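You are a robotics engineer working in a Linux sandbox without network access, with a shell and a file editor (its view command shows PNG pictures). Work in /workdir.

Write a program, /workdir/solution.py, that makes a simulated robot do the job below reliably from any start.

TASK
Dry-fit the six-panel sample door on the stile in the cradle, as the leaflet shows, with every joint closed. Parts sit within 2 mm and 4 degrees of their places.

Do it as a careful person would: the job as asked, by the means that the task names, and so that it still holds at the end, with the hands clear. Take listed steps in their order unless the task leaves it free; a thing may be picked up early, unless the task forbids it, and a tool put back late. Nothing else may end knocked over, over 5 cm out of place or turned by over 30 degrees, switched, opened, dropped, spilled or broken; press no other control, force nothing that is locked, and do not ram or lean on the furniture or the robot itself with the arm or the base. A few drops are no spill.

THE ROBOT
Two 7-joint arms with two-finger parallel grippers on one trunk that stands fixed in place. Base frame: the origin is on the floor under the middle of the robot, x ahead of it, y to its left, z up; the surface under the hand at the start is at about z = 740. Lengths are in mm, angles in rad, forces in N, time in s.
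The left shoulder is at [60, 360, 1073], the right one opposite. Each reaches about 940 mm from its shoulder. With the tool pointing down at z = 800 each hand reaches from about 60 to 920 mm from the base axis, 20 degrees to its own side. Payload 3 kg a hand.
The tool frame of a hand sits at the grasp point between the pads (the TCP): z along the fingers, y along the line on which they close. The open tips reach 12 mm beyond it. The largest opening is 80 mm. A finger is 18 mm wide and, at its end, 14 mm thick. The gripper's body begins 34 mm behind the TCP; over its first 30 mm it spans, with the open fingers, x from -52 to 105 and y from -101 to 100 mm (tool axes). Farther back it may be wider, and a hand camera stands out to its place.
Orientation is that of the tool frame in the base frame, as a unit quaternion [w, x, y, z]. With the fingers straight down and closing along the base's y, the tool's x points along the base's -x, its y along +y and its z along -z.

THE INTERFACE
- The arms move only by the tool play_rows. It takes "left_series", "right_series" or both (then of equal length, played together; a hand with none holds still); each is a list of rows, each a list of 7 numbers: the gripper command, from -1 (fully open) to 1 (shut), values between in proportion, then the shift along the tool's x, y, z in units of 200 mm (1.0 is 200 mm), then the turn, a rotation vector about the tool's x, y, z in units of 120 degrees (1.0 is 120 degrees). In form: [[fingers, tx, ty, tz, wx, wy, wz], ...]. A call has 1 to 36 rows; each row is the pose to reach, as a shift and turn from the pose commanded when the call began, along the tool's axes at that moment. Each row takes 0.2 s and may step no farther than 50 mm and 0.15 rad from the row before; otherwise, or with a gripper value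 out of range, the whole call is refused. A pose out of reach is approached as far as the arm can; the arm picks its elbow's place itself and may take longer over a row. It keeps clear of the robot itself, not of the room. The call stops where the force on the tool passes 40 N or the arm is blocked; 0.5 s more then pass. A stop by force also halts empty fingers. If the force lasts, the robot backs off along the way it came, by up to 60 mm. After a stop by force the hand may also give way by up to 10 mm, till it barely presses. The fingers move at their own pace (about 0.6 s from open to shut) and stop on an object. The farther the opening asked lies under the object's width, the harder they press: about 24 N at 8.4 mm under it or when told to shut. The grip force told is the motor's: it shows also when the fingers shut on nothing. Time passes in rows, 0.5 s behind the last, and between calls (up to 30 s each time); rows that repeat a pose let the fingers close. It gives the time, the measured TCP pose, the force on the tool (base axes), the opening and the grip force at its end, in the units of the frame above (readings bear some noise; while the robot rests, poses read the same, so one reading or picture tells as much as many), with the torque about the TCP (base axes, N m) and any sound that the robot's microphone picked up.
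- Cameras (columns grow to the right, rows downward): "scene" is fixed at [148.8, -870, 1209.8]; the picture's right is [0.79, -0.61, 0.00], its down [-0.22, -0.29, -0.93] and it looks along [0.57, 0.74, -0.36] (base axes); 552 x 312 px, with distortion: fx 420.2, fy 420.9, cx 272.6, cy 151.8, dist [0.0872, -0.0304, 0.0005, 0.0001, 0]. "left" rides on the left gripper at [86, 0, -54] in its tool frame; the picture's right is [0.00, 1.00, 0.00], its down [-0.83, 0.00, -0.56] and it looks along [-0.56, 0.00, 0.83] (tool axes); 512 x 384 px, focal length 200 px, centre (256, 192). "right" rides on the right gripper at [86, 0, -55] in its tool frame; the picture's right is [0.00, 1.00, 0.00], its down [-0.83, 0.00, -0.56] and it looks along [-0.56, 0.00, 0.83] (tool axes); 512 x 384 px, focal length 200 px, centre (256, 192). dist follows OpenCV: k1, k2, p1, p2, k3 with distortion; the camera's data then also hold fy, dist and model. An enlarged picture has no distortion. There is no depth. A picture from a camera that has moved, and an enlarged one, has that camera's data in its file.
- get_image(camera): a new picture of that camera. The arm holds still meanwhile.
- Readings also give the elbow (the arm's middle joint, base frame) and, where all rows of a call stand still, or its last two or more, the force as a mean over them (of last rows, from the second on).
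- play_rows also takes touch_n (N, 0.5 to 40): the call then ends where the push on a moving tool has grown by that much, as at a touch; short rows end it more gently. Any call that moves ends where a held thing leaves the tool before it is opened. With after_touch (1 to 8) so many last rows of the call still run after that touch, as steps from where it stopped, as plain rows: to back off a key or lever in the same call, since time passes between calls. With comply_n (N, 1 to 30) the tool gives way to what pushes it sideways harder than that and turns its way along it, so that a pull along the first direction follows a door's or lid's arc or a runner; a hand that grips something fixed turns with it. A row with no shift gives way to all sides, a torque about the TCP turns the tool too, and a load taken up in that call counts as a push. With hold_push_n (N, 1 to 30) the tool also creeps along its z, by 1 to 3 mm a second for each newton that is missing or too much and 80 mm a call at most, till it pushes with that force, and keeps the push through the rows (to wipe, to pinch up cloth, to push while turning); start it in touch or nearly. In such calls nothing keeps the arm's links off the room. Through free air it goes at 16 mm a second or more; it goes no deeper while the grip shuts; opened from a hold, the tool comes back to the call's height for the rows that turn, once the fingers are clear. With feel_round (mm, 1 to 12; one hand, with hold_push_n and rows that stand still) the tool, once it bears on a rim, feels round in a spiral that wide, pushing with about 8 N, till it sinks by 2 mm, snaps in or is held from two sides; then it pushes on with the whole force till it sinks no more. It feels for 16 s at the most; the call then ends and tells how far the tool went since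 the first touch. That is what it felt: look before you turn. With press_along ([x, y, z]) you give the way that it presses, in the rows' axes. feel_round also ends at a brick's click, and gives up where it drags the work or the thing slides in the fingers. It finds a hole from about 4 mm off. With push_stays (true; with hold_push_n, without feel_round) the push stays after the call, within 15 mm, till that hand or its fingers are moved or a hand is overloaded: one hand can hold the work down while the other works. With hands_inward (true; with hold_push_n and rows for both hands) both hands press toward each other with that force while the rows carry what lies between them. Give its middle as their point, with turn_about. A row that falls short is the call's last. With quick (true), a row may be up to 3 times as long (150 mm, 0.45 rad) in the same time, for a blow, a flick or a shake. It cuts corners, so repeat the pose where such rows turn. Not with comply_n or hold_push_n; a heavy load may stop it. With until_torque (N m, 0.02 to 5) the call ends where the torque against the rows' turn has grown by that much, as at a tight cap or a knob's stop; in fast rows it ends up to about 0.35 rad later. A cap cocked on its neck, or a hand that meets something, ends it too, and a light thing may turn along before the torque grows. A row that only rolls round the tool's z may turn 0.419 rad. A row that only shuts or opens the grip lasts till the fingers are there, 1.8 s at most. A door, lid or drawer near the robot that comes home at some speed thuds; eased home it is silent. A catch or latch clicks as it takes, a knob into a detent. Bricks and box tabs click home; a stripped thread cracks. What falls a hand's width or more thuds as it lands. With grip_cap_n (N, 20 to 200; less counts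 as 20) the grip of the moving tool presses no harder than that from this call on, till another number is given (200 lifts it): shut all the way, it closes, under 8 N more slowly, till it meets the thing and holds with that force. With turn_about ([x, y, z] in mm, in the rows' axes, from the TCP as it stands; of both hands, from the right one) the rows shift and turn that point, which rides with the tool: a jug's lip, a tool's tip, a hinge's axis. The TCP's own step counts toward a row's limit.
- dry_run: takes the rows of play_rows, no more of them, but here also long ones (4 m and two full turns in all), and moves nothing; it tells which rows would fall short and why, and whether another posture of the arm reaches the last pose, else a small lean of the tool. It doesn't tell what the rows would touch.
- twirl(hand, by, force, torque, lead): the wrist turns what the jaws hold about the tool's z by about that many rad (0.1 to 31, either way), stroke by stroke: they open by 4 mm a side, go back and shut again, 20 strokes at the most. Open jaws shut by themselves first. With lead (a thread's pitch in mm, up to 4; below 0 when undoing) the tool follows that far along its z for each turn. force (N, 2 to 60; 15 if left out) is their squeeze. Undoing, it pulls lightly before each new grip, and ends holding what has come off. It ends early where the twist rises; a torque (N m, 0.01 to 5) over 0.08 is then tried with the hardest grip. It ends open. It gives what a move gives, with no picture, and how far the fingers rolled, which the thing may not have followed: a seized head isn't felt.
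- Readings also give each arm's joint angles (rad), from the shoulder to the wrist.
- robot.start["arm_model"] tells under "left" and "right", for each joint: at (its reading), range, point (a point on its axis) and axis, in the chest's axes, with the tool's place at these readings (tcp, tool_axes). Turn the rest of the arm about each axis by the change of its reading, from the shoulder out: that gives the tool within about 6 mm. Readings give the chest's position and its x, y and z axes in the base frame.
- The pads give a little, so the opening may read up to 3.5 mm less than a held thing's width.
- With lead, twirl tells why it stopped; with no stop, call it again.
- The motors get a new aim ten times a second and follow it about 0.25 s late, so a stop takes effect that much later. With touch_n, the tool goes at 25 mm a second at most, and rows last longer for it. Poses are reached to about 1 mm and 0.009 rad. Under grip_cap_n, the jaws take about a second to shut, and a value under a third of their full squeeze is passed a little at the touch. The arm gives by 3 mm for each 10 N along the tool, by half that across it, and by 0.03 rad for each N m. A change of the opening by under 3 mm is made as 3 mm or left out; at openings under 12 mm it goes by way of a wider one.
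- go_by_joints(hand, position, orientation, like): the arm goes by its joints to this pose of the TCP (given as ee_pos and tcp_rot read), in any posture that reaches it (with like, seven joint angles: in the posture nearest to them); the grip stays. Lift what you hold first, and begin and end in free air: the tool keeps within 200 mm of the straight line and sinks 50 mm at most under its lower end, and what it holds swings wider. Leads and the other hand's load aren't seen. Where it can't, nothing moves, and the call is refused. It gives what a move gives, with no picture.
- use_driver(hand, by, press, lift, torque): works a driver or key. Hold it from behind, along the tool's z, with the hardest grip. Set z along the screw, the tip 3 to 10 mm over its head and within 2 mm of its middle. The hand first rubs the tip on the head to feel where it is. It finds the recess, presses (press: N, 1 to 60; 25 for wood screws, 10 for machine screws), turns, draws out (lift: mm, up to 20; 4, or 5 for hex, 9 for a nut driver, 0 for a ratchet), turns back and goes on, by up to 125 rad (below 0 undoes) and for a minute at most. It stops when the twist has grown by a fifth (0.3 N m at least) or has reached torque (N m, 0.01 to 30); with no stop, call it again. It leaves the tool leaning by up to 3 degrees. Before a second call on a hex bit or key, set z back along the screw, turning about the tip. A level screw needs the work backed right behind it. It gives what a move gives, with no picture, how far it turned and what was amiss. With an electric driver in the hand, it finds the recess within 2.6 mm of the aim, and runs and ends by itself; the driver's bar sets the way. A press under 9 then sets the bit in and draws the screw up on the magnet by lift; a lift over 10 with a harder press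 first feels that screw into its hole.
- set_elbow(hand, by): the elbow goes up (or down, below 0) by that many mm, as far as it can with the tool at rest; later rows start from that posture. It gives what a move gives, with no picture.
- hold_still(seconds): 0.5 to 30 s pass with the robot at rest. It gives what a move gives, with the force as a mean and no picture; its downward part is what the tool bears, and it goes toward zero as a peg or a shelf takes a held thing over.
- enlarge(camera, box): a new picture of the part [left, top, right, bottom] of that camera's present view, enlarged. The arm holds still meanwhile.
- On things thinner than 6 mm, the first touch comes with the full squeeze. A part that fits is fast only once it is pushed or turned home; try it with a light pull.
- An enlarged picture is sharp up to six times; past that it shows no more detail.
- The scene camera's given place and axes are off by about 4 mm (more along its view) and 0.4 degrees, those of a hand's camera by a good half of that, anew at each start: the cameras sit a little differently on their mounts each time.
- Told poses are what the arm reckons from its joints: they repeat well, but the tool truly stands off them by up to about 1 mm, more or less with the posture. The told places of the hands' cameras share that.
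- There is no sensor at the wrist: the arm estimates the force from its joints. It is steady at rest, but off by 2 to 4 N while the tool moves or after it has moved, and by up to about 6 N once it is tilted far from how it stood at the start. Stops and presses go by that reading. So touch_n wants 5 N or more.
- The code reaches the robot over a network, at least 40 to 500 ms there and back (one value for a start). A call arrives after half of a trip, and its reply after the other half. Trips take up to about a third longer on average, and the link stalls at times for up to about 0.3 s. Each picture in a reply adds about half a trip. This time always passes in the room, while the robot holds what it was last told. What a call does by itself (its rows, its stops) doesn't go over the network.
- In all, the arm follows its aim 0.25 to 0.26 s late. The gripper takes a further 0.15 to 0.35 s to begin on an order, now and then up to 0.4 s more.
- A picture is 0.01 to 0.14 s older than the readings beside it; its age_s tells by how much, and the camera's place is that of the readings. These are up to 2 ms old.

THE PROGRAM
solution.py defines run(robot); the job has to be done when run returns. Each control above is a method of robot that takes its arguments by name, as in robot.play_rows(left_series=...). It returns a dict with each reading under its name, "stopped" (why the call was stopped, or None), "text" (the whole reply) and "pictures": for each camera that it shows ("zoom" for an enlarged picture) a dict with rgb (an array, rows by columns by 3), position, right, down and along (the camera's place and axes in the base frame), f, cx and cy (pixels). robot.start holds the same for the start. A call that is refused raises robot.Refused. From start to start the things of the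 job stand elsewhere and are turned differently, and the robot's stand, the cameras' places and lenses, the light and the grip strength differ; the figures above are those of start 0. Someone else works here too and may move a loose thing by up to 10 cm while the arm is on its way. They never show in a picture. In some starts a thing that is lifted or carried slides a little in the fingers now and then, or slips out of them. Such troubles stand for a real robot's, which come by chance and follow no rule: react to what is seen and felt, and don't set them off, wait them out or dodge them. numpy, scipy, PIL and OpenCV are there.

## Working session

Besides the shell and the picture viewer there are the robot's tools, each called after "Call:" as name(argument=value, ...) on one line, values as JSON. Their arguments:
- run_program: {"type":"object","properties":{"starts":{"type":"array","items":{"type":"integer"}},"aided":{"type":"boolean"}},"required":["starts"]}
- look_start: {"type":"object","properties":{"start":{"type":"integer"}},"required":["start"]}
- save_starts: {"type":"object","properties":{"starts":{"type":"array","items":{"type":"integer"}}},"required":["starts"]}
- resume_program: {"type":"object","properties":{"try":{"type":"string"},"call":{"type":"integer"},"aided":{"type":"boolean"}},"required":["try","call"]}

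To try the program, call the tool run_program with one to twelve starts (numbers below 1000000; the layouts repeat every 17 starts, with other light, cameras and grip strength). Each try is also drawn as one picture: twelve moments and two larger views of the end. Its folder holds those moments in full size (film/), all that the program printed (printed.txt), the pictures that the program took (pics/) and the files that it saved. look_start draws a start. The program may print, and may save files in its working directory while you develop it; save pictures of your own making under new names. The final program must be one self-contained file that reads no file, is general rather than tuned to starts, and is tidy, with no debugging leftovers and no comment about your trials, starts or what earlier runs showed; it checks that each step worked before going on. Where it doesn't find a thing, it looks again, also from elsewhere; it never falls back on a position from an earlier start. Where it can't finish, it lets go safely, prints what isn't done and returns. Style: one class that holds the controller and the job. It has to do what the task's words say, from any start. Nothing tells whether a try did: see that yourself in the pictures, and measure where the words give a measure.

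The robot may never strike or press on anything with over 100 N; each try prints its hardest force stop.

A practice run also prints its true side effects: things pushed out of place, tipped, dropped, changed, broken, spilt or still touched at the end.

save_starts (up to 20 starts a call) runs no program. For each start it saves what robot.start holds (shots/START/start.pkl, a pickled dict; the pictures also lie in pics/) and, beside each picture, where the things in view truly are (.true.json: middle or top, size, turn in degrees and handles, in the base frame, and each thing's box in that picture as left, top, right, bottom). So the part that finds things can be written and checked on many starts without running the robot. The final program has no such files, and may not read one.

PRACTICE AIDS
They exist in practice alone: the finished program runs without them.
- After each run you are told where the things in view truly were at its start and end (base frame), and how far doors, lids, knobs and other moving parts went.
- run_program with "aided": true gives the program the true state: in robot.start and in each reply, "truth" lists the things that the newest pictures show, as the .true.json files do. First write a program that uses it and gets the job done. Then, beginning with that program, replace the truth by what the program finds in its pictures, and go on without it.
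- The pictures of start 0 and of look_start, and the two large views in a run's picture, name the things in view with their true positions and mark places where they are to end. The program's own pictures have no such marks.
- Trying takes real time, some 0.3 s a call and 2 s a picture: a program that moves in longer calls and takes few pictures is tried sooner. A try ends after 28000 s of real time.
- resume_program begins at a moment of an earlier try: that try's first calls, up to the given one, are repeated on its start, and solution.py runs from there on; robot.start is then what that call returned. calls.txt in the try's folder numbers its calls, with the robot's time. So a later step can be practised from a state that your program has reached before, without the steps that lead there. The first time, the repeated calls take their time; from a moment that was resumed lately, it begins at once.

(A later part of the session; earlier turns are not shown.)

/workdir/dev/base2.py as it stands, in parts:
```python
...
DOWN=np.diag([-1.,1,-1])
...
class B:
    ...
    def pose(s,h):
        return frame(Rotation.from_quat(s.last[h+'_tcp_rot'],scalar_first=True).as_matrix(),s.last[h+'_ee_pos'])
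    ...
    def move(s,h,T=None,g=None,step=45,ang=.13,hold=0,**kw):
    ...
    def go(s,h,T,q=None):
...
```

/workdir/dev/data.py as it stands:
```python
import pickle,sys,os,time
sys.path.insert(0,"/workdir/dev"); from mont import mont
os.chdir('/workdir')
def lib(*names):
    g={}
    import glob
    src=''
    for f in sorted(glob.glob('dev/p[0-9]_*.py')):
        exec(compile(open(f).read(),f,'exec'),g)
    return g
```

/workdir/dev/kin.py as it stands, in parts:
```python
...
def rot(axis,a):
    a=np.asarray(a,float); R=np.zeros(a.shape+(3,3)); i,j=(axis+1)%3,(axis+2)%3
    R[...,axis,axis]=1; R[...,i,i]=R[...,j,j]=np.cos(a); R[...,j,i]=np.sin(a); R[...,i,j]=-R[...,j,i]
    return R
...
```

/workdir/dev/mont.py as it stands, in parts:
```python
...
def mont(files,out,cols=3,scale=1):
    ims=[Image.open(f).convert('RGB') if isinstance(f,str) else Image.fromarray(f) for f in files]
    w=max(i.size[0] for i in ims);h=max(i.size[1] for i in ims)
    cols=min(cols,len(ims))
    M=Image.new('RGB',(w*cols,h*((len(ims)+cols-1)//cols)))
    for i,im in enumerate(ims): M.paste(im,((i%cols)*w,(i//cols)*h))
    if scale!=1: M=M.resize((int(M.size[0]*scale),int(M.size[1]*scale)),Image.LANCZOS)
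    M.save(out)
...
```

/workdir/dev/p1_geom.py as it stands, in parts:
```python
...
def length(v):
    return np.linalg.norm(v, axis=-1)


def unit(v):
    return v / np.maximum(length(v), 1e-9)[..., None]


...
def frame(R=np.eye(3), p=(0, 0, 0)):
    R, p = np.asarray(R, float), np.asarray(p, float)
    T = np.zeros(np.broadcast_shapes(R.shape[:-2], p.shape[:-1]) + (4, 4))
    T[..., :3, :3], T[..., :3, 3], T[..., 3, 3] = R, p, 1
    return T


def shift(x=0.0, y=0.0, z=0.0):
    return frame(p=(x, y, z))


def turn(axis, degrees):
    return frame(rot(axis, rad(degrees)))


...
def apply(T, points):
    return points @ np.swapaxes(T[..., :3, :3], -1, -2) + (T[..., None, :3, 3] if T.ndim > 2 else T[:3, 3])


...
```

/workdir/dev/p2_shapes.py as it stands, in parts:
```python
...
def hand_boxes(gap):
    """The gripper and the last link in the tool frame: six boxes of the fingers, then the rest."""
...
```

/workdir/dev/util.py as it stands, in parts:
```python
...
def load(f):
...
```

```bash
cd /workdir; python3 lst.py | awk 'BEGIN{n=0} {print}' | head -150 | cut -c1-140; cat lst.py; cat dev/mont.py; ls runs; ls pics
```

```text
start 0 16
    bottom door rail   [887.0, 172.0, 757.0] [56.0, 22.0, 166.0] -177.0 90 [740.0, 774.0] {}
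    door stile         [712.0, 0.0, 756.0] [422.0, 22.0, 32.0] -89.0 180 [740.0, 772.0] {}
    door stile         [820.0, 0.0, 768.0] [422.0, 22.0, 32.0] -90.0 0 [752.0, 784.0] {}
    frieze door rail   [635.0, 213.0, 751.0] [30.0, 22.0, 166.0] -63.0 90 [740.0, 762.0] {}
    lock door rail     [770.0, 90.0, 764.0] [44.0, 22.0, 166.0] -171.0 90 [740.0, 788.0] {}
    long muntin        [574.0, 104.0, 753.0] [121.0, 22.0, 26.0] -141.0 0 [740.0, 766.0] {}
    medium muntin      [602.0, -130.0, 753.0] [89.0, 22.0, 26.0] -141.0 0 [740.0, 766.0] {}
    panel holder       [742.0, -420.0, 754.0] [220.0, 190.0, 28.0] -115.0 0 [740.0, 768.0] {}
    short muntin       [620.0, -26.0, 753.0] [55.0, 22.0, 26.0] 136.0 0 [740.0, 766.0] {}
    top door rail      [743.0, 44.0, 755.0] [30.0, 22.0, 166.0] 116.0 90 [740.0, 770.0] {}
start 1 16
    bottom door rail   [870.0, 540.0, 768.0] [56.0, 22.0, 166.0] 5.0 90 [740.0, 796.0] {}
    door stile         [658.0, 100.0, 756.0] [422.0, 22.0, 32.0] -91.0 0 [740.0, 772.0] {}
    door stile         [715.0, 100.0, 756.0] [422.0, 22.0, 32.0] -90.0 180 [740.0, 772.0] {}
    frieze door rail   [537.0, 235.0, 751.0] [30.0, 22.0, 166.0] -100.0 90 [740.0, 762.0] {}
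    lock door rail     [844.0, 376.0, 751.0] [44.0, 22.0, 166.0] -95.0 90 [740.0, 762.0] {}
    long muntin        [544.0, 326.0, 753.0] [121.0, 22.0, 26.0] -79.0 0 [740.0, 766.0] {}
    medium muntin      [545.0, -255.0, 753.0] [89.0, 22.0, 26.0] -89.0 0 [740.0, 766.0] {}
    panel holder       [665.0, -255.0, 754.0] [220.0, 190.0, 28.0] -90.0 0 [740.0, 768.0] {}
    short muntin       [569.0, -21.0, 753.0] [55.0, 22.0, 26.0] -138.0 0 [740.0, 766.0] {}
    top door rail      [607.0, 580.0, 751.0] [30.0, 22.0, 166.0] 107.0 90 [740.0, 762.0] {}
start 2 16
    bottom door rail   [638.0, 467.0, 779.0] [56.0, 22.0, 166.0] 71.0 90 [768.0, 790.0] {}
    door stile         [709.0, 124.0, 756.0] [422.0, 22.0, 32.0] -92.0 180 [740.0, 772.0] {}
    door stile         [820.0, 100.0, 768.0] [422.0, 22.0, 32.0] -90.0 0 [752.0, 784.0] {}
    frieze door rail   [912.0, 433.0, 751.0] [30.0, 22.0, 166.0] -9.0 90 [740.0, 762.0] {}
    lock door rail     [715.0, 648.0, 751.0] [44.0, 22.0, 166.0] 72.0 90 [740.0, 762.0] {}
    long muntin        [613.0, 293.0, 753.0] [121.0, 22.0, 26.0] -5.0 0 [740.0, 766.0] {}
    medium muntin      [626.0, 78.0, 753.0] [89.0, 22.0, 26.0] -177.0 0 [740.0, 766.0] {}
    rail holder        [696.0, 441.0, 754.0] [170.0, 140.0, 28.0] -90.0 0 [740.0, 768.0] {}
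    short muntin       [585.0, 208.0, 753.0] [55.0, 22.0, 26.0] 100.0 0 [740.0, 766.0] {}
    top door rail      [882.0, 339.0, 757.0] [30.0, 22.0, 166.0] 71.0 90 [740.0, 774.0] {}
start 3 16
    bottom door rail   [563.0, 500.0, 751.0] [56.0, 22.0, 166.0] -174.0 90 [740.0, 762.0] {}
    door stile         [759.0, 83.0, 756.0] [422.0, 22.0, 32.0] -86.0 180 [740.0, 772.0] {}
    door stile         [820.0, 100.0, 768.0] [422.0, 22.0, 32.0] -90.0 0 [752.0, 784.0] {}
    frieze door rail   [658.0, 315.0, 751.0] [30.0, 22.0, 166.0] -62.0 90 [740.0, 762.0] {}
    lock door rail     [785.0, 295.0, 787.0] [44.0, 22.0, 166.0] -131.0 76 [752.0, 822.0] {}
    long muntin        [628.0, 233.0, 753.0] [121.0, 22.0, 26.0] 27.0 0 [740.0, 766.0] {}
    medium muntin      [611.0, 125.0, 753.0] [89.0, 22.0, 26.0] 51.0 0 [740.0, 766.0] {}
    rail holder        [680.0, 445.0, 754.0] [170.0, 140.0, 28.0] -90.0 0 [740.0, 768.0] {}
    short muntin       [658.0, -62.0, 753.0] [55.0, 22.0, 26.0] 86.0 0 [740.0, 766.0] {}
    top door rail      [837.0, 549.0, 751.0] [30.0, 22.0, 166.0] 8.0 90 [740.0, 762.0] {}
start 4 16
    bottom door rail   [716.0, 626.0, 751.0] [56.0, 22.0, 166.0] 87.0 90 [740.0, 762.0] {}
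    door stile         [755.0, 150.0, 756.0] [422.0, 22.0, 32.0] -93.0 180 [740.0, 772.0] {}
    door stile         [820.0, 150.0, 768.0] [422.0, 22.0, 32.0] -90.0 0 [752.0, 784.0] {}
    frieze door rail   [781.0, 668.0, 751.0] [30.0, 22.0, 166.0] -105.0 90 [740.0, 762.0] {}
    lock door rail     [903.0, 434.0, 751.0] [44.0, 22.0, 166.0] -111.0 90 [740.0, 762.0] {}
    long muntin        [656.0, 81.0, 753.0] [121.0, 22.0, 26.0] 129.0 0 [740.0, 766.0] {}
    medium muntin      [632.0, 219.0, 753.0] [89.0, 22.0, 26.0] -106.0 0 [740.0, 766.0] {}
    rail holder        [680.0, 495.0, 754.0] [170.0, 140.0, 28.0] -90.0 0 [740.0, 768.0] {}
    short muntin       [585.0, -25.0, 753.0] [55.0, 22.0, 26.0] -111.0 0 [740.0, 766.0] {}
    top door rail      [587.0, 340.0, 751.0] [30.0, 22.0, 166.0] -83.0 90 [740.0, 762.0] {}
start 5 16
    bottom door rail   [645.0, 72.0, 751.0] [56.0, 22.0, 166.0] 10.0 90 [740.0, 762.0] {}
    door stile         [715.0, 100.0, 756.0] [422.0, 22.0, 32.0] -90.0 180 [740.0, 772.0] {}
    door stile         [883.0, 127.0, 756.0] [422.0, 22.0, 32.0] -86.0 0 [740.0, 772.0] {}
    frieze door rail   [636.0, 413.0, 779.0] [30.0, 22.0, 166.0] 36.0 90 [768.0, 790.0] {}
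    lock door rail     [782.0, 354.0, 758.0] [44.0, 22.0, 166.0] -30.0 90 [740.0, 776.0] {}
    long muntin        [564.0, 83.0, 753.0] [121.0, 22.0, 26.0] -88.0 0 [740.0, 766.0] {}
    medium muntin      [648.0, 294.0, 753.0] [89.0, 22.0, 26.0] -76.0 0 [740.0, 766.0] {}
    panel holder       [679.0, -313.0, 754.0] [220.0, 190.0, 28.0] -59.0 0 [740.0, 768.0] {}
    short muntin       [660.0, -94.0, 753.0] [55.0, 22.0, 26.0] 127.0 0 [740.0, 766.0] {}
    top door rail      [866.0, 500.0, 751.0] [30.0, 22.0, 166.0] 63.0 90 [740.0, 762.0] {}
start 6 16
    bottom door rail   [672.0, 555.0, 751.0] [56.0, 22.0, 166.0] 177.0 90 [740.0, 762.0] {}
    door stile         [765.0, 0.0, 756.0] [422.0, 22.0, 32.0] -90.0 180 [740.0, 772.0] {}
    door stile         [870.0, 0.0, 768.0] [422.0, 22.0, 32.0] -90.0 0 [752.0, 784.0] {}
    frieze door rail   [591.0, 401.0, 751.0] [30.0, 22.0, 166.0] 125.0 90 [740.0, 762.0] {}
    lock door rail     [918.0, 352.0, 751.0] [44.0, 22.0, 166.0] -67.0 90 [740.0, 762.0] {}
    long muntin        [671.0, -169.0, 753.0] [121.0, 22.0, 26.0] -163.0 0 [740.0, 766.0] {}
    medium muntin      [713.0, 108.0, 753.0] [89.0, 22.0, 26.0] 100.0 0 [740.0, 766.0] {}
    panel holder       [715.0, -355.0, 754.0] [220.0, 190.0, 28.0] -90.0 0 [740.0, 768.0] {}
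    short muntin       [883.0, 241.0, 753.0] [55.0, 22.0, 26.0] -178.0 0 [740.0, 766.0] {}
    top door rail      [651.0, 50.0, 751.0] [30.0, 22.0, 166.0] -96.0 90 [740.0, 762.0] {}
start 7 16
    bottom door rail   [552.0, 209.0, 751.0] [56.0, 22.0, 166.0] 58.0 90 [740.0, 762.0] {}
    door stile         [715.0, 100.0, 756.0] [422.0, 22.0, 32.0] -90.0 180 [740.0, 772.0] {}
    door stile         [820.0, 100.0, 768.0] [422.0, 22.0, 32.0] -90.0 0 [752.0, 784.0] {}
    frieze door rail   [570.0, 521.0, 751.0] [30.0, 22.0, 166.0] 132.0 90 [740.0, 762.0] {}
    lock door rail     [666.0, 237.0, 751.0] [44.0, 22.0, 166.0] -8.0 90 [740.0, 762.0] {}
    long muntin        [878.0, 72.0, 753.0] [121.0, 22.0, 26.0] -84.0 0 [740.0, 766.0] {}
    medium muntin      [593.0, 87.0, 753.0] [89.0, 22.0, 26.0] -133.0 0 [740.0, 766.0] {}
    panel holder       [665.0, -255.0, 754.0] [220.0, 190.0, 28.0] -90.0 0 [740.0, 768.0] {}
    short muntin       [664.0, 67.0, 753.0] [55.0, 22.0, 26.0] -92.0 0 [740.0, 766.0] {}
    top door rail      [697.0, 580.0, 751.0] [30.0, 22.0, 166.0] -116.0 90 [740.0, 762.0] {}
start 8 16
    bottom door rail   [808.0, 463.0, 751.0] [56.0, 22.0, 166.0] 21.0 90 [740.0, 762.0] {}
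    door stile         [715.0, 150.0, 756.0] [422.0, 22.0, 32.0] -90.0 180 [740.0, 772.0] {}
    door stile         [820.0, 150.0, 768.0] [422.0, 22.0, 32.0] -90.0 0 [752.0, 784.0] {}
    frieze door rail   [548.0, 294.0, 751.0] [30.0, 22.0, 166.0] 39.0 90 [740.0, 762.0] {}
    lock door rail     [545.0, 379.0, 751.0] [44.0, 22.0, 166.0] -134.0 90 [740.0, 762.0] {}
    long muntin        [637.0, 239.0, 753.0] [121.0, 22.0, 26.0] 125.0 0 [740.0, 766.0] {}
    medium muntin      [612.0, 91.0, 753.0] [89.0, 22.0, 26.0] 50.0 0 [740.0, 766.0] {}
    panel holder       [665.0, -205.0, 754.0] [220.0, 190.0, 28.0] -90.0 0 [740.0, 768.0] {}
    short muntin       [552.0, -16.0, 753.0] [55.0, 22.0, 26.0] -151.0 0 [740.0, 766.0] {}
    top door rail      [587.0, 602.0, 751.0] [30.0, 22.0, 166.0] -32.0 90 [740.0, 762.0] {}
start 9 16
    bottom door rail   [930.0, 357.0, 751.0] [56.0, 22.0, 166.0] -151.0 90 [740.0, 762.0] {}
    door stile         [751.0, -14.0, 756.0] [422.0, 22.0, 32.0] -91.0 180 [740.0, 772.0] {}
    door stile         [878.0, -55.0, 756.0] [422.0, 22.0, 32.0] -89.0 0 [740.0, 772.0] {}
    frieze door rail   [552.0, 228.0, 751.0] [30.0, 22.0, 166.0] 146.0 90 [740.0, 762.0] {}
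    lock door rail     [559.0, 348.0, 751.0] [44.0, 22.0, 166.0] -14.0 90 [740.0, 762.0] {}
    long muntin        [632.0, 40.0, 753.0] [121.0, 22.0, 26.0] 25.0 0 [740.0, 766.0] {}
    medium muntin      [669.0, -169.0, 753.0] [89.0, 22.0, 26.0] -170.0 0 [740.0, 766.0] {}
    panel holder       [753.0, -409.0, 754.0] [220.0, 190.0, 28.0] -81.0 0 [740.0, 768.0] {}
    short muntin       [615.0, -92.0, 753.0] [55.0, 22.0, 26.0] -53.0 0 [740.0, 766.0] {}
    top door rail      [711.0, 493.0, 751.0] [30.0, 22.0, 166.0] -115.0 90 [740.0, 762.0] {}
start 10 16
    bottom door rail   [561.0, 208.0, 751.0] [56.0, 22.0, 166.0] 149.0 90 [740.0, 762.0] {}
    door stile         [734.0, 118.0, 756.0] [422.0, 22.0, 32.0] -88.0 180 [740.0, 772.0] {}
    door stile         [820.0, 150.0, 768.0] [422.0, 22.0, 32.0] -90.0 0 [752.0, 784.0] {}
    frieze door rail   [860.0, 513.0, 751.0] [30.0, 22.0, 166.0] -145.0 90 [740.0, 762.0] {}
    lock door rail     [642.0, 678.0, 751.0] [44.0, 22.0, 166.0] -24.0 90 [740.0, 762.0] {}
    long muntin        [649.0, 183.0, 753.0] [121.0, 22.0, 26.0] 79.0 0 [740.0, 766.0] {}
    medium muntin      [617.0, 16.0, 753.0] [89.0, 22.0, 26.0] 80.0 0 [740.0, 766.0] {}
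    panel holder       [648.0, -237.0, 754.0] [220.0, 190.0, 28.0] -91.0 0 [740.0, 768.0] {}
    short muntin       [905.0, 185.0, 753.0] [55.0, 22.0, 26.0] 157.0 0 [740.0, 766.0] {}
    top door rail      [565.0, 343.0, 751.0] [30.0, 22.0, 166.0] -84.0 90 [740.0, 762.0] {}
start 11 16
    bottom door rail   [916.0, 314.0, 751.0] [56.0, 22.0, 166.0] 3.0 90 [740.0, 762.0] {}
    door stile         [696.0, 47.0, 756.0] [422.0, 22.0, 32.0] -92.0 180 [740.0, 772.0] {}
    door stile         [820.0, 50.0, 768.0] [422.0, 22.0, 32.0] -90.0 0 [752.0, 784.0] {}
    frieze door rail   [803.0, 386.0, 751.0] [30.0, 22.0, 166.0] -162.0 90 [740.0, 762.0] {}
    lock door rail     [729.0, 291.0, 751.0] [44.0, 22.0, 166.0] -83.0 90 [740.0, 762.0] {}
    long muntin        [562.0, 332.0, 753.0] [121.0, 22.0, 26.0] 91.0 0 [740.0, 766.0] {}
    medium muntin      [584.0, 197.0, 753.0] [89.0, 22.0, 26.0] -24.0 0 [740.0, 766.0] {}
    rail holder        [662.0, 403.0, 754.0] [170.0, 140.0, 28.0] -92.0 0 [740.0, 768.0] {}
    short muntin       [762.0, -44.0, 753.0] [55.0, 22.0, 26.0] -122.0 0 [740.0, 766.0] {}
    top door rail      [686.0, 593.0, 755.0] [30.0, 22.0, 166.0] -5.0 90 [740.0, 770.0] {}
start 12 16
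    bottom door rail   [559.0, 218.0, 751.0] [56.0, 22.0, 166.0] 78.0 90 [740.0, 762.0] {}
    door stile         [715.0, 150.0, 756.0] [422.0, 22.0, 32.0] -90.0 180 [740.0, 772.0] {}
    door stile         [820.0, 150.0, 768.0] [422.0, 22.0, 32.0] -90.0 0 [752.0, 784.0] {}
    frieze door rail   [605.0, 327.0, 751.0] [30.0, 22.0, 166.0] 168.0 90 [740.0, 762.0] {}
    lock door rail     [807.0, 479.0, 751.0] [44.0, 22.0, 166.0] -12.0 90 [740.0, 762.0] {}
    long muntin        [876.0, 63.0, 753.0] [121.0, 22.0, 26.0] 90.0 0 [740.0, 766.0] {}
    medium muntin      [599.0, -11.0, 753.0] [89.0, 22.0, 26.0] 14.0 0 [740.0, 766.0] {}
    panel holder       [665.0, -205.0, 754.0] [220.0, 190.0, 28.0] -90.0 0 [740.0, 768.0] {}
    short muntin       [914.0, 171.0, 753.0] [55.0, 22.0, 26.0] 102.0 0 [740.0, 766.0] {}
    top door rail      [877.0, 355.0, 756.0] [30.0, 22.0, 166.0] 8.0 90 [740.0, 772.0] {}
start 13 16
    bottom door rail   [586.0, 221.0, 751.0] [56.0, 22.0, 166.0] -7.0 90 [740.0, 762.0] {}
    door stile         [682.0, 73.0, 756.0] [422.0, 22.0, 32.0] -90.0 180 [740.0, 772.0] {}
    door stile         [911.0, 136.0, 756.0] [422.0, 22.0, 32.0] 91.0 0 [740.0, 772.0] {}
    frieze door rail   [888.0, 419.0, 758.0] [30.0, 22.0, 166.0] 134.0 97 [738.0, 779.0] {}
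    lock door rail     [813.0, 397.0, 753.0] [44.0, 22.0, 166.0] -25.0 88 [739.0, 767.0] {}
    long muntin        [595.0, 119.0, 753.0] [121.0, 22.0, 26.0] -141.0 0 [740.0, 766.0] {}
import json,sys,glob
for s in range(17):
    seen={}
    for c in ['scene','left','right']:
        for t in json.load(open(f'shots/{s}/pics/000_{c}.true.json'))['things']:
            seen[(t['name'],tuple(t['centre']))]=t
    print('start',s,len(seen))
    for k in sorted(seen):
        t=seen[k]
        if 'raised' in t['name']: continue
        print('   ',t['name'].ljust(18),t['centre'],t['size'],t['yaw'],t['tilt'],t['foot_top_z'],{a:b for a,b in t.items() if a not in('name','centre','size','yaw','tilt','foot_top_z','box')})
import sys
from PIL import Image
def mont(files,out,cols=3,scale=1):
    ims=[Image.open(f).convert('RGB') if isinstance(f,str) else Image.fromarray(f) for f in files]
    w=max(i.size[0] for i in ims);h=max(i.size[1] for i in ims)
    cols=min(cols,len(ims))
    M=Image.new('RGB',(w*cols,h*((len(ims)+cols-1)//cols)))
    for i,im in enumerate(ims): M.paste(im,((i%cols)*w,(i//cols)*h))
    if scale!=1: M=M.resize((int(M.size[0]*scale),int(M.size[1]*scale)),Image.LANCZOS)
    M.save(out)
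if __name__=='__main__':
    mont(sys.argv[3:],'/workdir/pics/m.png',int(sys.argv[1]),float(sys.argv[2]))
002_start1
003_start0
004_start6
005_start6
006_start7
008_start7
009_start0
009_start13
009_start15
009_start16
010_start10
010_start12
010_start18
010_start2
010_start20
010_start22
010_start24
010_start26
010_start28
010_start4
010_start6
010_start8
011_start31
a.png
b.png
m.png
m0.png
m1.png
```

View /workdir/start0/pics/000_scene.png

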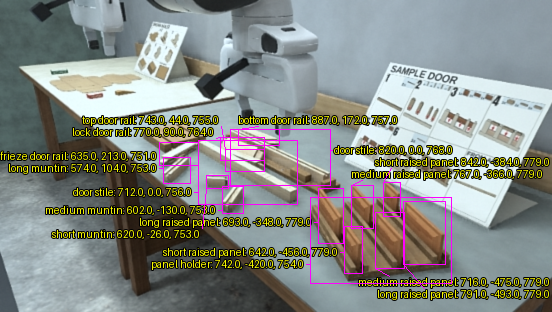

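```bash
cd /workdir; python3 lst.py | tail -44 | cut -c1-120; cd dev; cat > t2.py <<'E'
from util import *
import sys
ims=[]
for L in map(int,sys.argv[1].split(',')):
    P,T=load(f'data/L{L}.pkl')
    ims+= [np.clip(P[int(i)].rgb[:560],0,255).astype(np.uint8) for i in sys.argv[2].split(',')]
mont(ims,'pics/a.png',2,float(sys.argv[3]))
E
python3 t2.py 15,13,0 0,1 0.85; ls ../runs/008_start7 ../runs/009_start15
```

```text
start 13 16
    bottom door rail   [586.0, 221.0, 751.0] [56.0, 22.0, 166.0] -7.0 90 [740.0, 762.0] {}
    door stile         [682.0, 73.0, 756.0] [422.0, 22.0, 32.0] -90.0 180 [740.0, 772.0] {}
    door stile         [911.0, 136.0, 756.0] [422.0, 22.0, 32.0] 91.0 0 [740.0, 772.0] {}
    frieze door rail   [888.0, 419.0, 758.0] [30.0, 22.0, 166.0] 134.0 97 [738.0, 779.0] {}
    lock door rail     [813.0, 397.0, 753.0] [44.0, 22.0, 166.0] -25.0 88 [739.0, 767.0] {}
    long muntin        [595.0, 119.0, 753.0] [121.0, 22.0, 26.0] -141.0 0 [740.0, 766.0] {}
    medium muntin      [746.0, -29.0, 753.0] [89.0, 22.0, 26.0] -86.0 0 [740.0, 766.0] {}
    panel holder       [705.0, -286.0, 754.0] [220.0, 190.0, 28.0] -89.0 0 [740.0, 768.0] {}
    short muntin       [583.0, -8.0, 753.0] [55.0, 22.0, 26.0] 11.0 0 [740.0, 766.0] {}
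    top door rail      [830.0, 129.0, 768.0] [30.0, 22.0, 166.0] -91.0 84 [748.0, 788.0] {}
start 14 16
    bottom door rail   [614.0, 662.0, 751.0] [56.0, 22.0, 166.0] 97.0 90 [740.0, 762.0] {}
    door stile         [693.0, 230.0, 756.0] [422.0, 22.0, 32.0] -90.0 180 [740.0, 772.0] {}
    door stile         [820.0, 200.0, 768.0] [422.0, 22.0, 32.0] -90.0 0 [752.0, 784.0] {}
    frieze door rail   [559.0, 518.0, 751.0] [30.0, 22.0, 166.0] -6.0 90 [740.0, 762.0] {}
    lock door rail     [780.0, 479.0, 757.0] [44.0, 22.0, 166.0] -3.0 84 [738.0, 777.0] {}
    long muntin        [583.0, 349.0, 753.0] [121.0, 22.0, 26.0] -87.0 0 [740.0, 766.0] {}
    medium muntin      [618.0, 174.0, 753.0] [89.0, 22.0, 26.0] -76.0 0 [740.0, 766.0] {}
    panel holder       [702.0, -182.0, 754.0] [220.0, 190.0, 28.0] -69.0 0 [740.0, 768.0] {}
    short muntin       [548.0, 170.0, 753.0] [55.0, 22.0, 26.0] 133.0 0 [740.0, 766.0] {}
    top door rail      [754.0, 261.0, 751.0] [30.0, 22.0, 166.0] -4.0 90 [740.0, 762.0] {}
start 15 16
    bottom door rail   [622.0, 346.0, 831.0] [56.0, 22.0, 166.0] -88.0 0 [748.0, 914.0] {}
    door stile         [723.0, 30.0, 756.0] [422.0, 22.0, 32.0] -89.0 180 [740.0, 772.0] {}
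    door stile         [756.0, 142.0, 751.0] [422.0, 22.0, 32.0] -90.0 90 [740.0, 762.0] {}
    frieze door rail   [709.0, 556.0, 751.0] [30.0, 22.0, 166.0] 127.0 90 [740.0, 762.0] {}
    lock door rail     [935.0, 438.0, 751.0] [44.0, 22.0, 166.0] 75.0 90 [740.0, 762.0] {}
    long muntin        [635.0, 84.0, 753.0] [121.0, 22.0, 26.0] -57.0 0 [740.0, 766.0] {}
    medium muntin      [548.0, -267.0, 753.0] [89.0, 22.0, 26.0] 90.0 0 [740.0, 766.0] {}
    rail holder        [666.0, 393.0, 754.0] [170.0, 140.0, 28.0] -88.0 0 [740.0, 768.0] {}
    short muntin       [572.0, -129.0, 753.0] [55.0, 22.0, 26.0] -158.0 0 [740.0, 766.0] {}
    top door rail      [758.0, 560.0, 774.0] [30.0, 22.0, 166.0] -53.0 73 [734.0, 814.0] {}
start 16 16
    bottom door rail   [615.0, 207.0, 751.0] [56.0, 22.0, 166.0] -118.0 90 [740.0, 762.0] {}
    door stile         [716.0, 200.0, 756.0] [422.0, 22.0, 32.0] -90.0 180 [740.0, 772.0] {}
    door stile         [896.0, 218.0, 766.0] [422.0, 22.0, 32.0] -134.0 4 [740.0, 791.0] {}
    frieze door rail   [539.0, 411.0, 751.0] [30.0, 22.0, 166.0] 74.0 90 [740.0, 762.0] {}
    lock door rail     [777.0, 644.0, 751.0] [44.0, 22.0, 166.0] 179.0 90 [740.0, 762.0] {}
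    long muntin        [604.0, 346.0, 753.0] [121.0, 22.0, 26.0] 20.0 0 [740.0, 766.0] {}
    medium muntin      [645.0, 31.0, 753.0] [89.0, 22.0, 26.0] 89.0 0 [740.0, 766.0] {}
    panel holder       [665.0, -155.0, 754.0] [220.0, 190.0, 28.0] -90.0 0 [740.0, 768.0] {}
    short muntin       [663.0, 246.0, 753.0] [55.0, 22.0, 26.0] -2.0 0 [740.0, 766.0] {}
    top door rail      [805.0, 465.0, 751.0] [30.0, 22.0, 166.0] -53.0 90 [740.0, 762.0] {}
../runs/008_start7:
A_-10.pkl
A_-10.png
A_-80.pkl
A_-80.png
A_140.pkl
A_140.png
A_270.pkl
A_270.png
A_end.pkl
A_end.png
A_mort.pkl
A_mort.png
B_end.pkl
B_end.png
bot_e1.pkl
bot_e1.png
bot_end.pkl
bot_end.png
calls.txt
cradle.pkl
cradle.png
film
film.png
hand0.pkl
hand0.png
hand1.pkl
hand1.png
hand2.pkl
hand2.png
holder.pkl
holder.png
mun_end.pkl
mun_end.png
mun_top.pkl
mun_top.png
pan_end.pkl
pan_end.png
pan_side.pkl
pan_side.png
pan_top.pkl
pan_top.png
pics
printed.txt
rholder.pkl
rholder.png
solution.py
top_e2.pkl
top_e2.png
top_end.pkl
top_end.png
top_s1.pkl
top_s1.png
top_s2.pkl
top_s2.png

../runs/009_start15:
calls.txt
film
film.png
printed.txt
solution.py
```

View /workdir/pics/a.png

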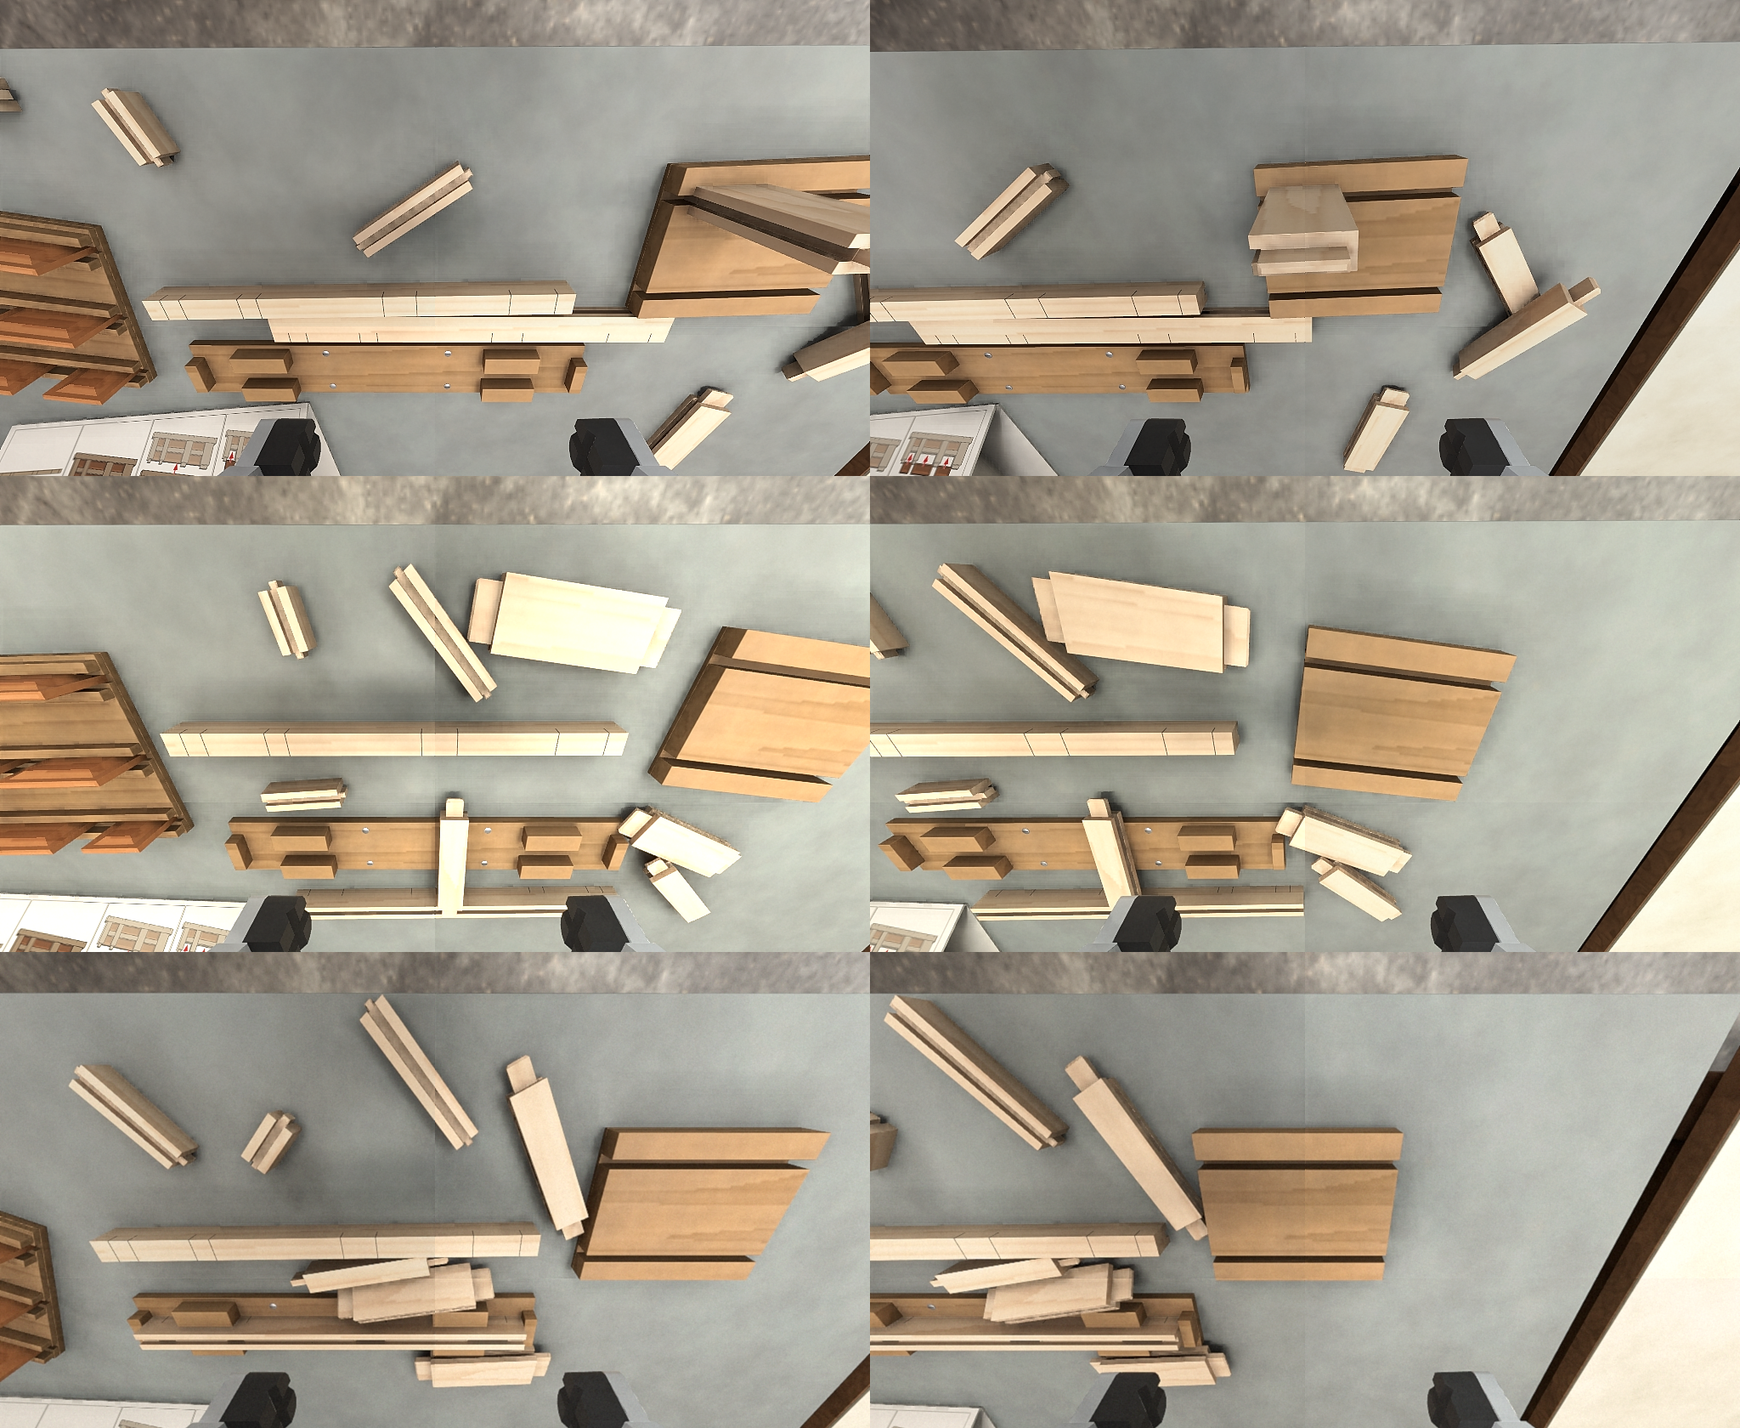

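```bash
cd /workdir
cat > dev/p4_arm.py <<'E'


# ---------------------------------------------------------------- clearances

def solid(pose, boxes):
    """Boxes carried by a pose, as an array (..., box, 3, 5): axes, middle and half size in columns."""
    middle = apply(pose, boxes.mean(-2))
    out = np.empty(middle.shape + (5,))
    out[..., :3], out[..., 3], out[..., 4] = pose[..., None, :3, :3], middle, np.diff(boxes, axis=-2)[..., 0, :] / 2
    return out


def join(*solids):
    batch = np.broadcast_shapes(*[s.shape[:-3] for s in solids])
    return np.concatenate([np.broadcast_to(s, batch + s.shape[-3:]) for s in solids], -3)


def solid_of(things):
    return join(np.zeros((0, 3, 5)), *[solid(t.pose, t.shape.boxes) for t in things])


def clearance(a, b, enough=20.0):
    """A lower bound of the gap between two solids, up to enough; below 0 where they overlap."""
    batch = np.broadcast_shapes(a.shape[:-3], b.shape[:-3])
    count = int(np.prod(batch))
    spans = [(abs(s[..., :3]) * s[..., None, :, 4]).sum(-1) for s in (a, b)]
    close = True
    for k in range(3):
        close = close & (abs(a[..., :, None, k, 3] - b[..., None, :, k, 3])
                         < spans[0][..., :, None, k] + spans[1][..., None, :, k] + enough)
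    *where, i, j = np.nonzero(close)
    a, b = (np.broadcast_to(s, batch + s.shape[-3:])[(*where, n)] for s, n in ((a, i), (b, j)))
    R = np.swapaxes(a[..., :3], 1, 2) @ b[..., :3]
    t = ((b[..., 3] - a[..., 3])[:, None] @ a[..., :3])[:, 0]
    size, ha, hb = abs(R), a[..., 4], b[..., 4]
    gap = np.maximum((abs(t) - ha - (size * hb[:, None]).sum(2)).max(1),
                     (abs((R * t[..., None]).sum(1)) - hb - (size * ha[..., None]).sum(1)).max(1))
    u, v = [1, 2, 0], [2, 0, 1]
    skew = (abs(t[:, v, None] * R[:, u] - t[:, u, None] * R[:, v]) - ha[:, u, None] * size[:, v]
            - ha[:, v, None] * size[:, u] - hb[:, None, u] * size[..., v] - hb[:, None, v] * size[..., u])
    skew = np.where(size < 0.999, skew / np.sqrt(np.maximum(1 - R ** 2, 1e-6)), -np.inf)
    out = np.full(count, float(enough))
    np.minimum.at(out, np.ravel_multi_index(where, batch) if batch else 0 * i, np.maximum(gap, skew.max((1, 2))))
    return out.reshape(batch)


# ---------------------------------------------------------------- the arms

LIMITS = np.array([(-2.86, 2.86), (-1.727, 1.727), (-2.86, 2.86), (0.467, 3.036),
                   (-2.86, 2.86), (-0.575, 3.124), (-3.647, 2.076)])   # the elbow is straight at 0.467
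SHOULDER, UPPER, FORE, WRIST = np.array([(60, -360, 1073), (82.5, 0, 316), (-82.5, 0, 384), (-88, 0, 207)])
MIRROR = {"left": np.diag([1.0, -1, 1, 1]), "right": np.eye(4)}
ROLLS = np.linspace(*LIMITS[6], 66)[1:-1]
FOREARM_BOXES = np.array([[(-50, 40, -200), (50, 130, 52)], [(-56, -56, -400), (56, 90, -130)]], float)
WRIST_BOXES = np.array([[(-132, -50, -82), (-44, 50, 51)], [(-44, -56, -52), (48, 56, 51)]], float)


def link_poses(hand, q):
    """Poses of the forearm's end, the wrist and the tool."""
    R = rot(2, q[..., 0]) @ rot(1, q[..., 1]) @ rot(2, q[..., 2])
    at = SHOULDER + R @ UPPER
    R = R @ rot(1, q[..., 3])
    forearm = frame(R @ rot(2, q[..., 4]), at + R @ FORE)
    wrist = forearm @ frame(rot(1, q[..., 5]))
    return [MIRROR[hand] @ T @ MIRROR[hand] for T in (forearm, wrist, wrist @ frame(rot(2, q[..., 6]), WRIST))]


def arm_solid(hand, q):
    forearm, wrist, _ = link_poses(hand, q)
    return join(solid(forearm, FOREARM_BOXES), solid(wrist, WRIST_BOXES))


def postures(hand, tool):
    """Joint angles for tool poses, two for each angle of the last joint, and their strains (inf: out of reach)."""
    T = (MIRROR[hand] @ tool @ MIRROR[hand])[..., None, :, :]
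    q7, flipped = np.tile(ROLLS, 2), np.repeat([False, True], len(ROLLS))
    R = T[..., :3, :3] @ rot(2, -q7)
    d = ((SHOULDER - T[..., :3, 3])[..., None, :] @ R)[..., 0, :] + WRIST
    bend = ((d ** 2).sum(-1) - UPPER @ UPPER - FORE @ FORE) / (2 * length(UPPER) * length(FORE))
    q4 = np.arccos(np.clip(bend, -1, 1)) + LIMITS[3, 0]
    v = -FORE - rot(1, -q4) @ UPPER
    sine = -d[..., 1] / v[..., 0]
    q5 = np.arcsin(np.clip(sine, -1, 1))
    q5 = np.where(flipped, -q5 % (2 * np.pi) - np.pi, q5)
    q6 = (np.arctan2(v[..., 0] * np.cos(q5), v[..., 2]) - np.arctan2(d[..., 0], d[..., 2]) + 2) % (2 * np.pi) - 2
    R = R @ rot(1, -q6) @ rot(2, -q5) @ rot(1, -q4)
    s = np.where(R[..., 2, 0] < 0, 1, -1)
    q = np.stack([np.arctan2(s * R[..., 1, 2], s * R[..., 0, 2]), s * np.arccos(np.clip(R[..., 2, 2], -1, 1)),
                  np.arctan2(s * R[..., 2, 1], -s * R[..., 2, 0]), q4, q5, q6, q7 + 0 * q4], -1)
    return q, np.where((abs(bend) < 1) & (abs(sine) < 1), strain(q), np.inf)


def strain(q):
    """How awkward postures are: near a joint's limit, stretched out or twisted."""
    room = np.minimum(q - LIMITS[:, 0], LIMITS[:, 1] - q)
    cost = 20 * (np.maximum(0, 0.45 - room) ** 2).sum(-1) + (q - (0, 0, 0, 0, 0, 0, -0.3)) ** 2 @ (0.1, 0, 0.15, 0, 0.08, 0, 0.03)
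    return np.where(room.min(-1) > 0.08, cost, np.inf)
E
cat > dev/xa.py <<'E'
exec(open('/workdir/dev/data.py').read().replace("os.chdir('/workdir')","").replace("'dev/p","'/workdir/dev/p"))
globals().update(lib())
def ik(h,T):
    q,c=postures(h,T); return q[c.argmin()],c.min()
exec(open('/workdir/dev/base2.py').read())
def toolz(z,y,p):
    z=unit(np.array(z,float)); y=np.array(y,float); y=unit(y-z*(y@z)); return frame(np.c_[np.cross(y,z),y,z],p)
def brief(r): return [l for l in r['text'].split('\n') if not l.startswith(('left_','right_','chest','time_s'))][:4]
E
cat > solution.py <<'E'
exec(open('/workdir/dev/xa.py').read())
def run(robot):
    b=B(robot)
    print([j['range'] for j in robot.start['arm_model']['left']['joints']] if 'joints' in robot.start['arm_model']['left'] else str(robot.start['arm_model']['left'])[:600])
    b.go('left',frame(DOWN,[400,450,1100]))
    for case in range(3):
        TR=[toolz([0,1,-1],[-1,0,0],[600,-20,980]),toolz([0,1,-1],[1,0,0],[600,-20,980]),toolz([0,1,0],[-1,0,0],[600,-20,980])][case]
        TL=toolz([.87,-.5,0],[0,0,1],[600,130,970]) if case!=1 else toolz([1,0,0],[0,0,1],[600,130,970])
        print(TR[:3,0].round(2),TL[:3,0].round(2),ik('right',TR),ik('left',TL))
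        b.go('right',TR); b.move('right',g=.5); b.go('left',TL); b.move('left',g=-.8)
        for y in (80,50,30,20,10,0,-10,-20):
            T=TL.copy(); T[1,3]=y
            c=clearance(solid(T,hand_boxes(72)),solid(TR,hand_boxes(20)),99)
            if c<2: break
            r=b.move('left',T,step=10,touch_n=8)
            print(y,'clear',c.round(1),b.pose('left')[:3,3].round(1),b.q('left').round(2),r['stopped'])
        Image.fromarray(robot.get_image(camera='scene')['pictures']['scene']['rgb']).save(f's{case}.png')
        Image.fromarray(robot.get_image(camera='left')['pictures']['left']['rgb']).save(f'l{case}.png')
        Image.fromarray(robot.enlarge(camera='scene',box=[0,0,276,156])['pictures']['zoom']['rgb']).save(f'z{case}.png')
        b.move('left',TL)
        b.go('left',frame(DOWN,[400,450,1100]))
E
python3 - <<'E'
exec(open('/workdir/dev/xa.py').read())
import time
q=np.array([0.618, -0.227, 0.127, 2.262, 0.031, 1.105, 0.726]);T=link_poses('left',q)[2];print(T.round(2))
Q,c=postures('left',T);print(Q[c.argmin()].round(2),c.min(), abs(link_poses('left',Q[np.isfinite(c)])[2]-T).max())
t=time.time();postures('left',np.array([T]*1000));print(time.time()-t)
A=solid(np.array([shift(x)@turn(2,45) for x in (0,20,30,100)]),np.array([[(-10,-10,-10),(10,10,10.)]]));print(clearance(A,solid(np.eye(4),np.array([[(-10,-10,-10),(10,10,10.)]]))),clearance(A[0],A[2]))
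E
```

```text
[[-1.00000e+00  0.00000e+00  0.00000e+00  4.08950e+02]
 [ 0.00000e+00  1.00000e+00  0.00000e+00  3.33300e+01]
 [-0.00000e+00  0.00000e+00 -1.00000e+00  1.09353e+03]
 [ 0.00000e+00  0.00000e+00  0.00000e+00  1.00000e+00]]
[ 0.33 -0.25  0.4   2.26  0.11  1.11  0.67] 0.06369667593320202 0.0007188215245150786
0.09199953079223633
[-20.          -4.14213562   5.85786438  20.        ] 1.2132034355964265
```

Call:
run_program(starts=[7], aided=true)

```text
start 7: the program ran to its end; ended at 92 s after 49 calls; force stops 0; side effects: none; picture: runs/012_start7/film.png
truly, at the start (base frame, mm): door stile middle [715.0, 100.0, 756.0], turned -90.0 degrees; bottom door rail middle [552.0, 209.0, 751.0], turned 58.0 degrees; lock door rail middle [666.0, 237.0, 751.0], turned -8.0 degrees; frieze door rail middle [570.0, 521.0, 751.0], turned 132.0 degrees; top door rail middle [697.0, 580.0, 751.0], turned -116.0 degrees; medium raised panel middle [665.0, -195.0, 779.0], turned -90.0 degrees; medium raised panel middle [665.0, -315.0, 779.0], turned -90.0 degrees; medium muntin middle [593.0, 87.0, 753.0], turned -133.0 degrees; long raised panel middle [590.0, -210.0, 779.0], turned -90.0 degrees; long raised panel middle [740.0, -300.0, 779.0], turned -90.0 degrees; long muntin middle [878.0, 72.0, 753.0], turned -84.0 degrees; short raised panel middle [590.0, -330.0, 779.0], turned -90.0 degrees; short raised panel middle [740.0, -180.0, 779.0], turned -90.0 degrees; short muntin middle [664.0, 67.0, 753.0], turned -92.0 degrees; door stile middle [820.0, 100.0, 768.0], turned -90.0 degrees; panel holder middle [665.0, -255.0, 754.0], turned -90.0 degrees
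truly, at the end (base frame, mm): door stile middle [715.0, 100.0, 756.0], turned -90.0 degrees; bottom door rail middle [552.0, 209.0, 751.0], turned 58.0 degrees; lock door rail middle [666.0, 237.0, 751.0], turned -8.0 degrees; frieze door rail middle [570.0, 521.0, 751.0], turned 132.0 degrees; top door rail middle [697.0, 580.0, 751.0], turned -116.0 degrees; medium raised panel middle [665.0, -195.0, 779.0], turned -90.0 degrees; medium raised panel middle [665.0, -315.0, 779.0], turned -90.0 degrees; medium muntin middle [593.0, 87.0, 753.0], turned -133.0 degrees; long raised panel middle [590.0, -210.0, 779.0], turned -90.0 degrees; long raised panel middle [740.0, -300.0, 779.0], turned -90.0 degrees; long muntin middle [878.0, 72.0, 753.0], turned -84.0 degrees; short raised panel middle [590.0, -330.0, 779.0], turned -90.0 degrees; short raised panel middle [740.0, -180.0, 779.0], turned -90.0 degrees; short muntin middle [664.0, 67.0, 753.0], turned -92.0 degrees; door stile middle [820.0, 100.0, 768.0], turned -90.0 degrees; panel holder middle [665.0, -255.0, 754.0], turned -90.0 degrees
4(inf))
go off 0.8 [ 2.94 -0.45 -2.79 -0.02 -2.66  2.06  0.33] None
80 clear 64.6 [599.6  80.2 969.9] [ 2.04  1.68 -1.36  2.39 -2.86  0.89 -3.22] None
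50 clear 49.1 [600.   49.8 969.7] [ 2.06  1.72 -1.38  2.32 -2.86  0.8  -3.19] None
30 clear 33.4 [599.9  30.2 970.7] [ 2.04  1.6  -1.38  2.28 -2.86  0.78 -3.32] None
20 clear 25.7 [600.   19.6 970.1] [ 2.04  1.58 -1.38  2.26 -2.86  0.76 -3.35] None
10 clear 20.7 [600.1  10.3 969.9] [ 2.04  1.58 -1.38  2.23 -2.86  0.74 -3.35] None
0 clear 12.6 [600.2  -0.  969.7] [ 2.04  1.58 -1.38  2.21 -2.85  0.71 -3.36] None
-10 clear 5.0 [599.6  -9.6 969.3] [ 2.04  1.58 -1.39  2.18 -2.85  0.69 -3.36] None
[-0.    0.71  0.71] [0. 1. 0.] (array([0.40963764, 0.29291199, 0.0347011 , 2.03155954, 1.11080401,
       0.78251201, 1.19553846]), np.float64(0.18277082588764348)) (array([ 0.91771976,  0.23599877, -0.35515042,  2.45759088, -2.50744321,
        1.14348715,  1.37163077]), np.float64(0.8798565017641711))
80 clear 33.5 [599.7  80.1 969.5] [ 0.9   0.29 -0.25  2.37 -2.4   1.14  1.3 ] None
50 clear 15.9 [599.7  49.4 969.8] [ 0.92  0.32 -0.22  2.31 -2.35  1.14  1.26] None
30 clear 11.0 [600.2  30.4 969.3] [ 0.93  0.35 -0.2   2.27 -2.31  1.14  1.24] None
20 clear 4.5 [599.3  20.2 969.7] [ 0.93  0.36 -0.19  2.25 -2.29  1.14  1.23] None
10 clear 4.0 [599.7  10.2 969.6] [ 0.94  0.38 -0.18  2.22 -2.28  1.14  1.21] None
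0 clear 2.0 [ 5.998e+02 -4.000e-01  9.703e+02] [ 0.94  0.39 -0.18  2.2  -2.26  1.14  1.2 ] None
[ 0.  0. -1.] [ 0.5   0.87 -0.  ] (array([ 0.6406564 ,  0.50812412, -0.41286786,  2.05757958,  1.90743384,
        1.5683795 , -2.5024    ]), np.float64(0.5031943228509927)) (array([-0.95031354,  2.1032835 ,  1.452359  ,  2.50285575, -0.19680763,
       -1.02708932, -3.55895385]), np.float64(inf))
go off 0.2 [ 2.95 -0.44 -2.79 -0.02 -2.66  2.05  0.33] None
80 clear 66.1 [600.1  80.2 969.6] [ 2.04  1.69 -1.36  2.38 -2.86  0.88 -3.22] None
50 clear 45.0 [599.6  50.2 970.1] [ 2.06  1.72 -1.38  2.32 -2.86  0.8  -3.2 ] None
30 clear 25.0 [600.   30.  969.7] [ 2.04  1.6  -1.38  2.28 -2.86  0.78 -3.33] None
20 clear 17.0 [599.9  20.2 969.7] [ 2.04  1.58 -1.38  2.26 -2.85  0.76 -3.36] None
10 clear 17.0 [599.9  10.2 969.7] [ 2.04  1.58 -1.38  2.23 -2.85  0.73 -3.36] None
0 clear 16.7 [ 6.004e+02 -5.000e-01  9.706e+02] [ 2.04  1.58 -1.39  2.2  -2.85  0.71 -3.37] None
-10 clear 12.3 [599.5  -9.9 970.3] [ 2.04  1.58 -1.39  2.18 -2.85  0.68 -3.37] None
-20 clear 7.3 [600.  -19.8 970.4] [ 2.03  1.59 -1.39  2.15 -2.84  0.66 -3.38] None
```

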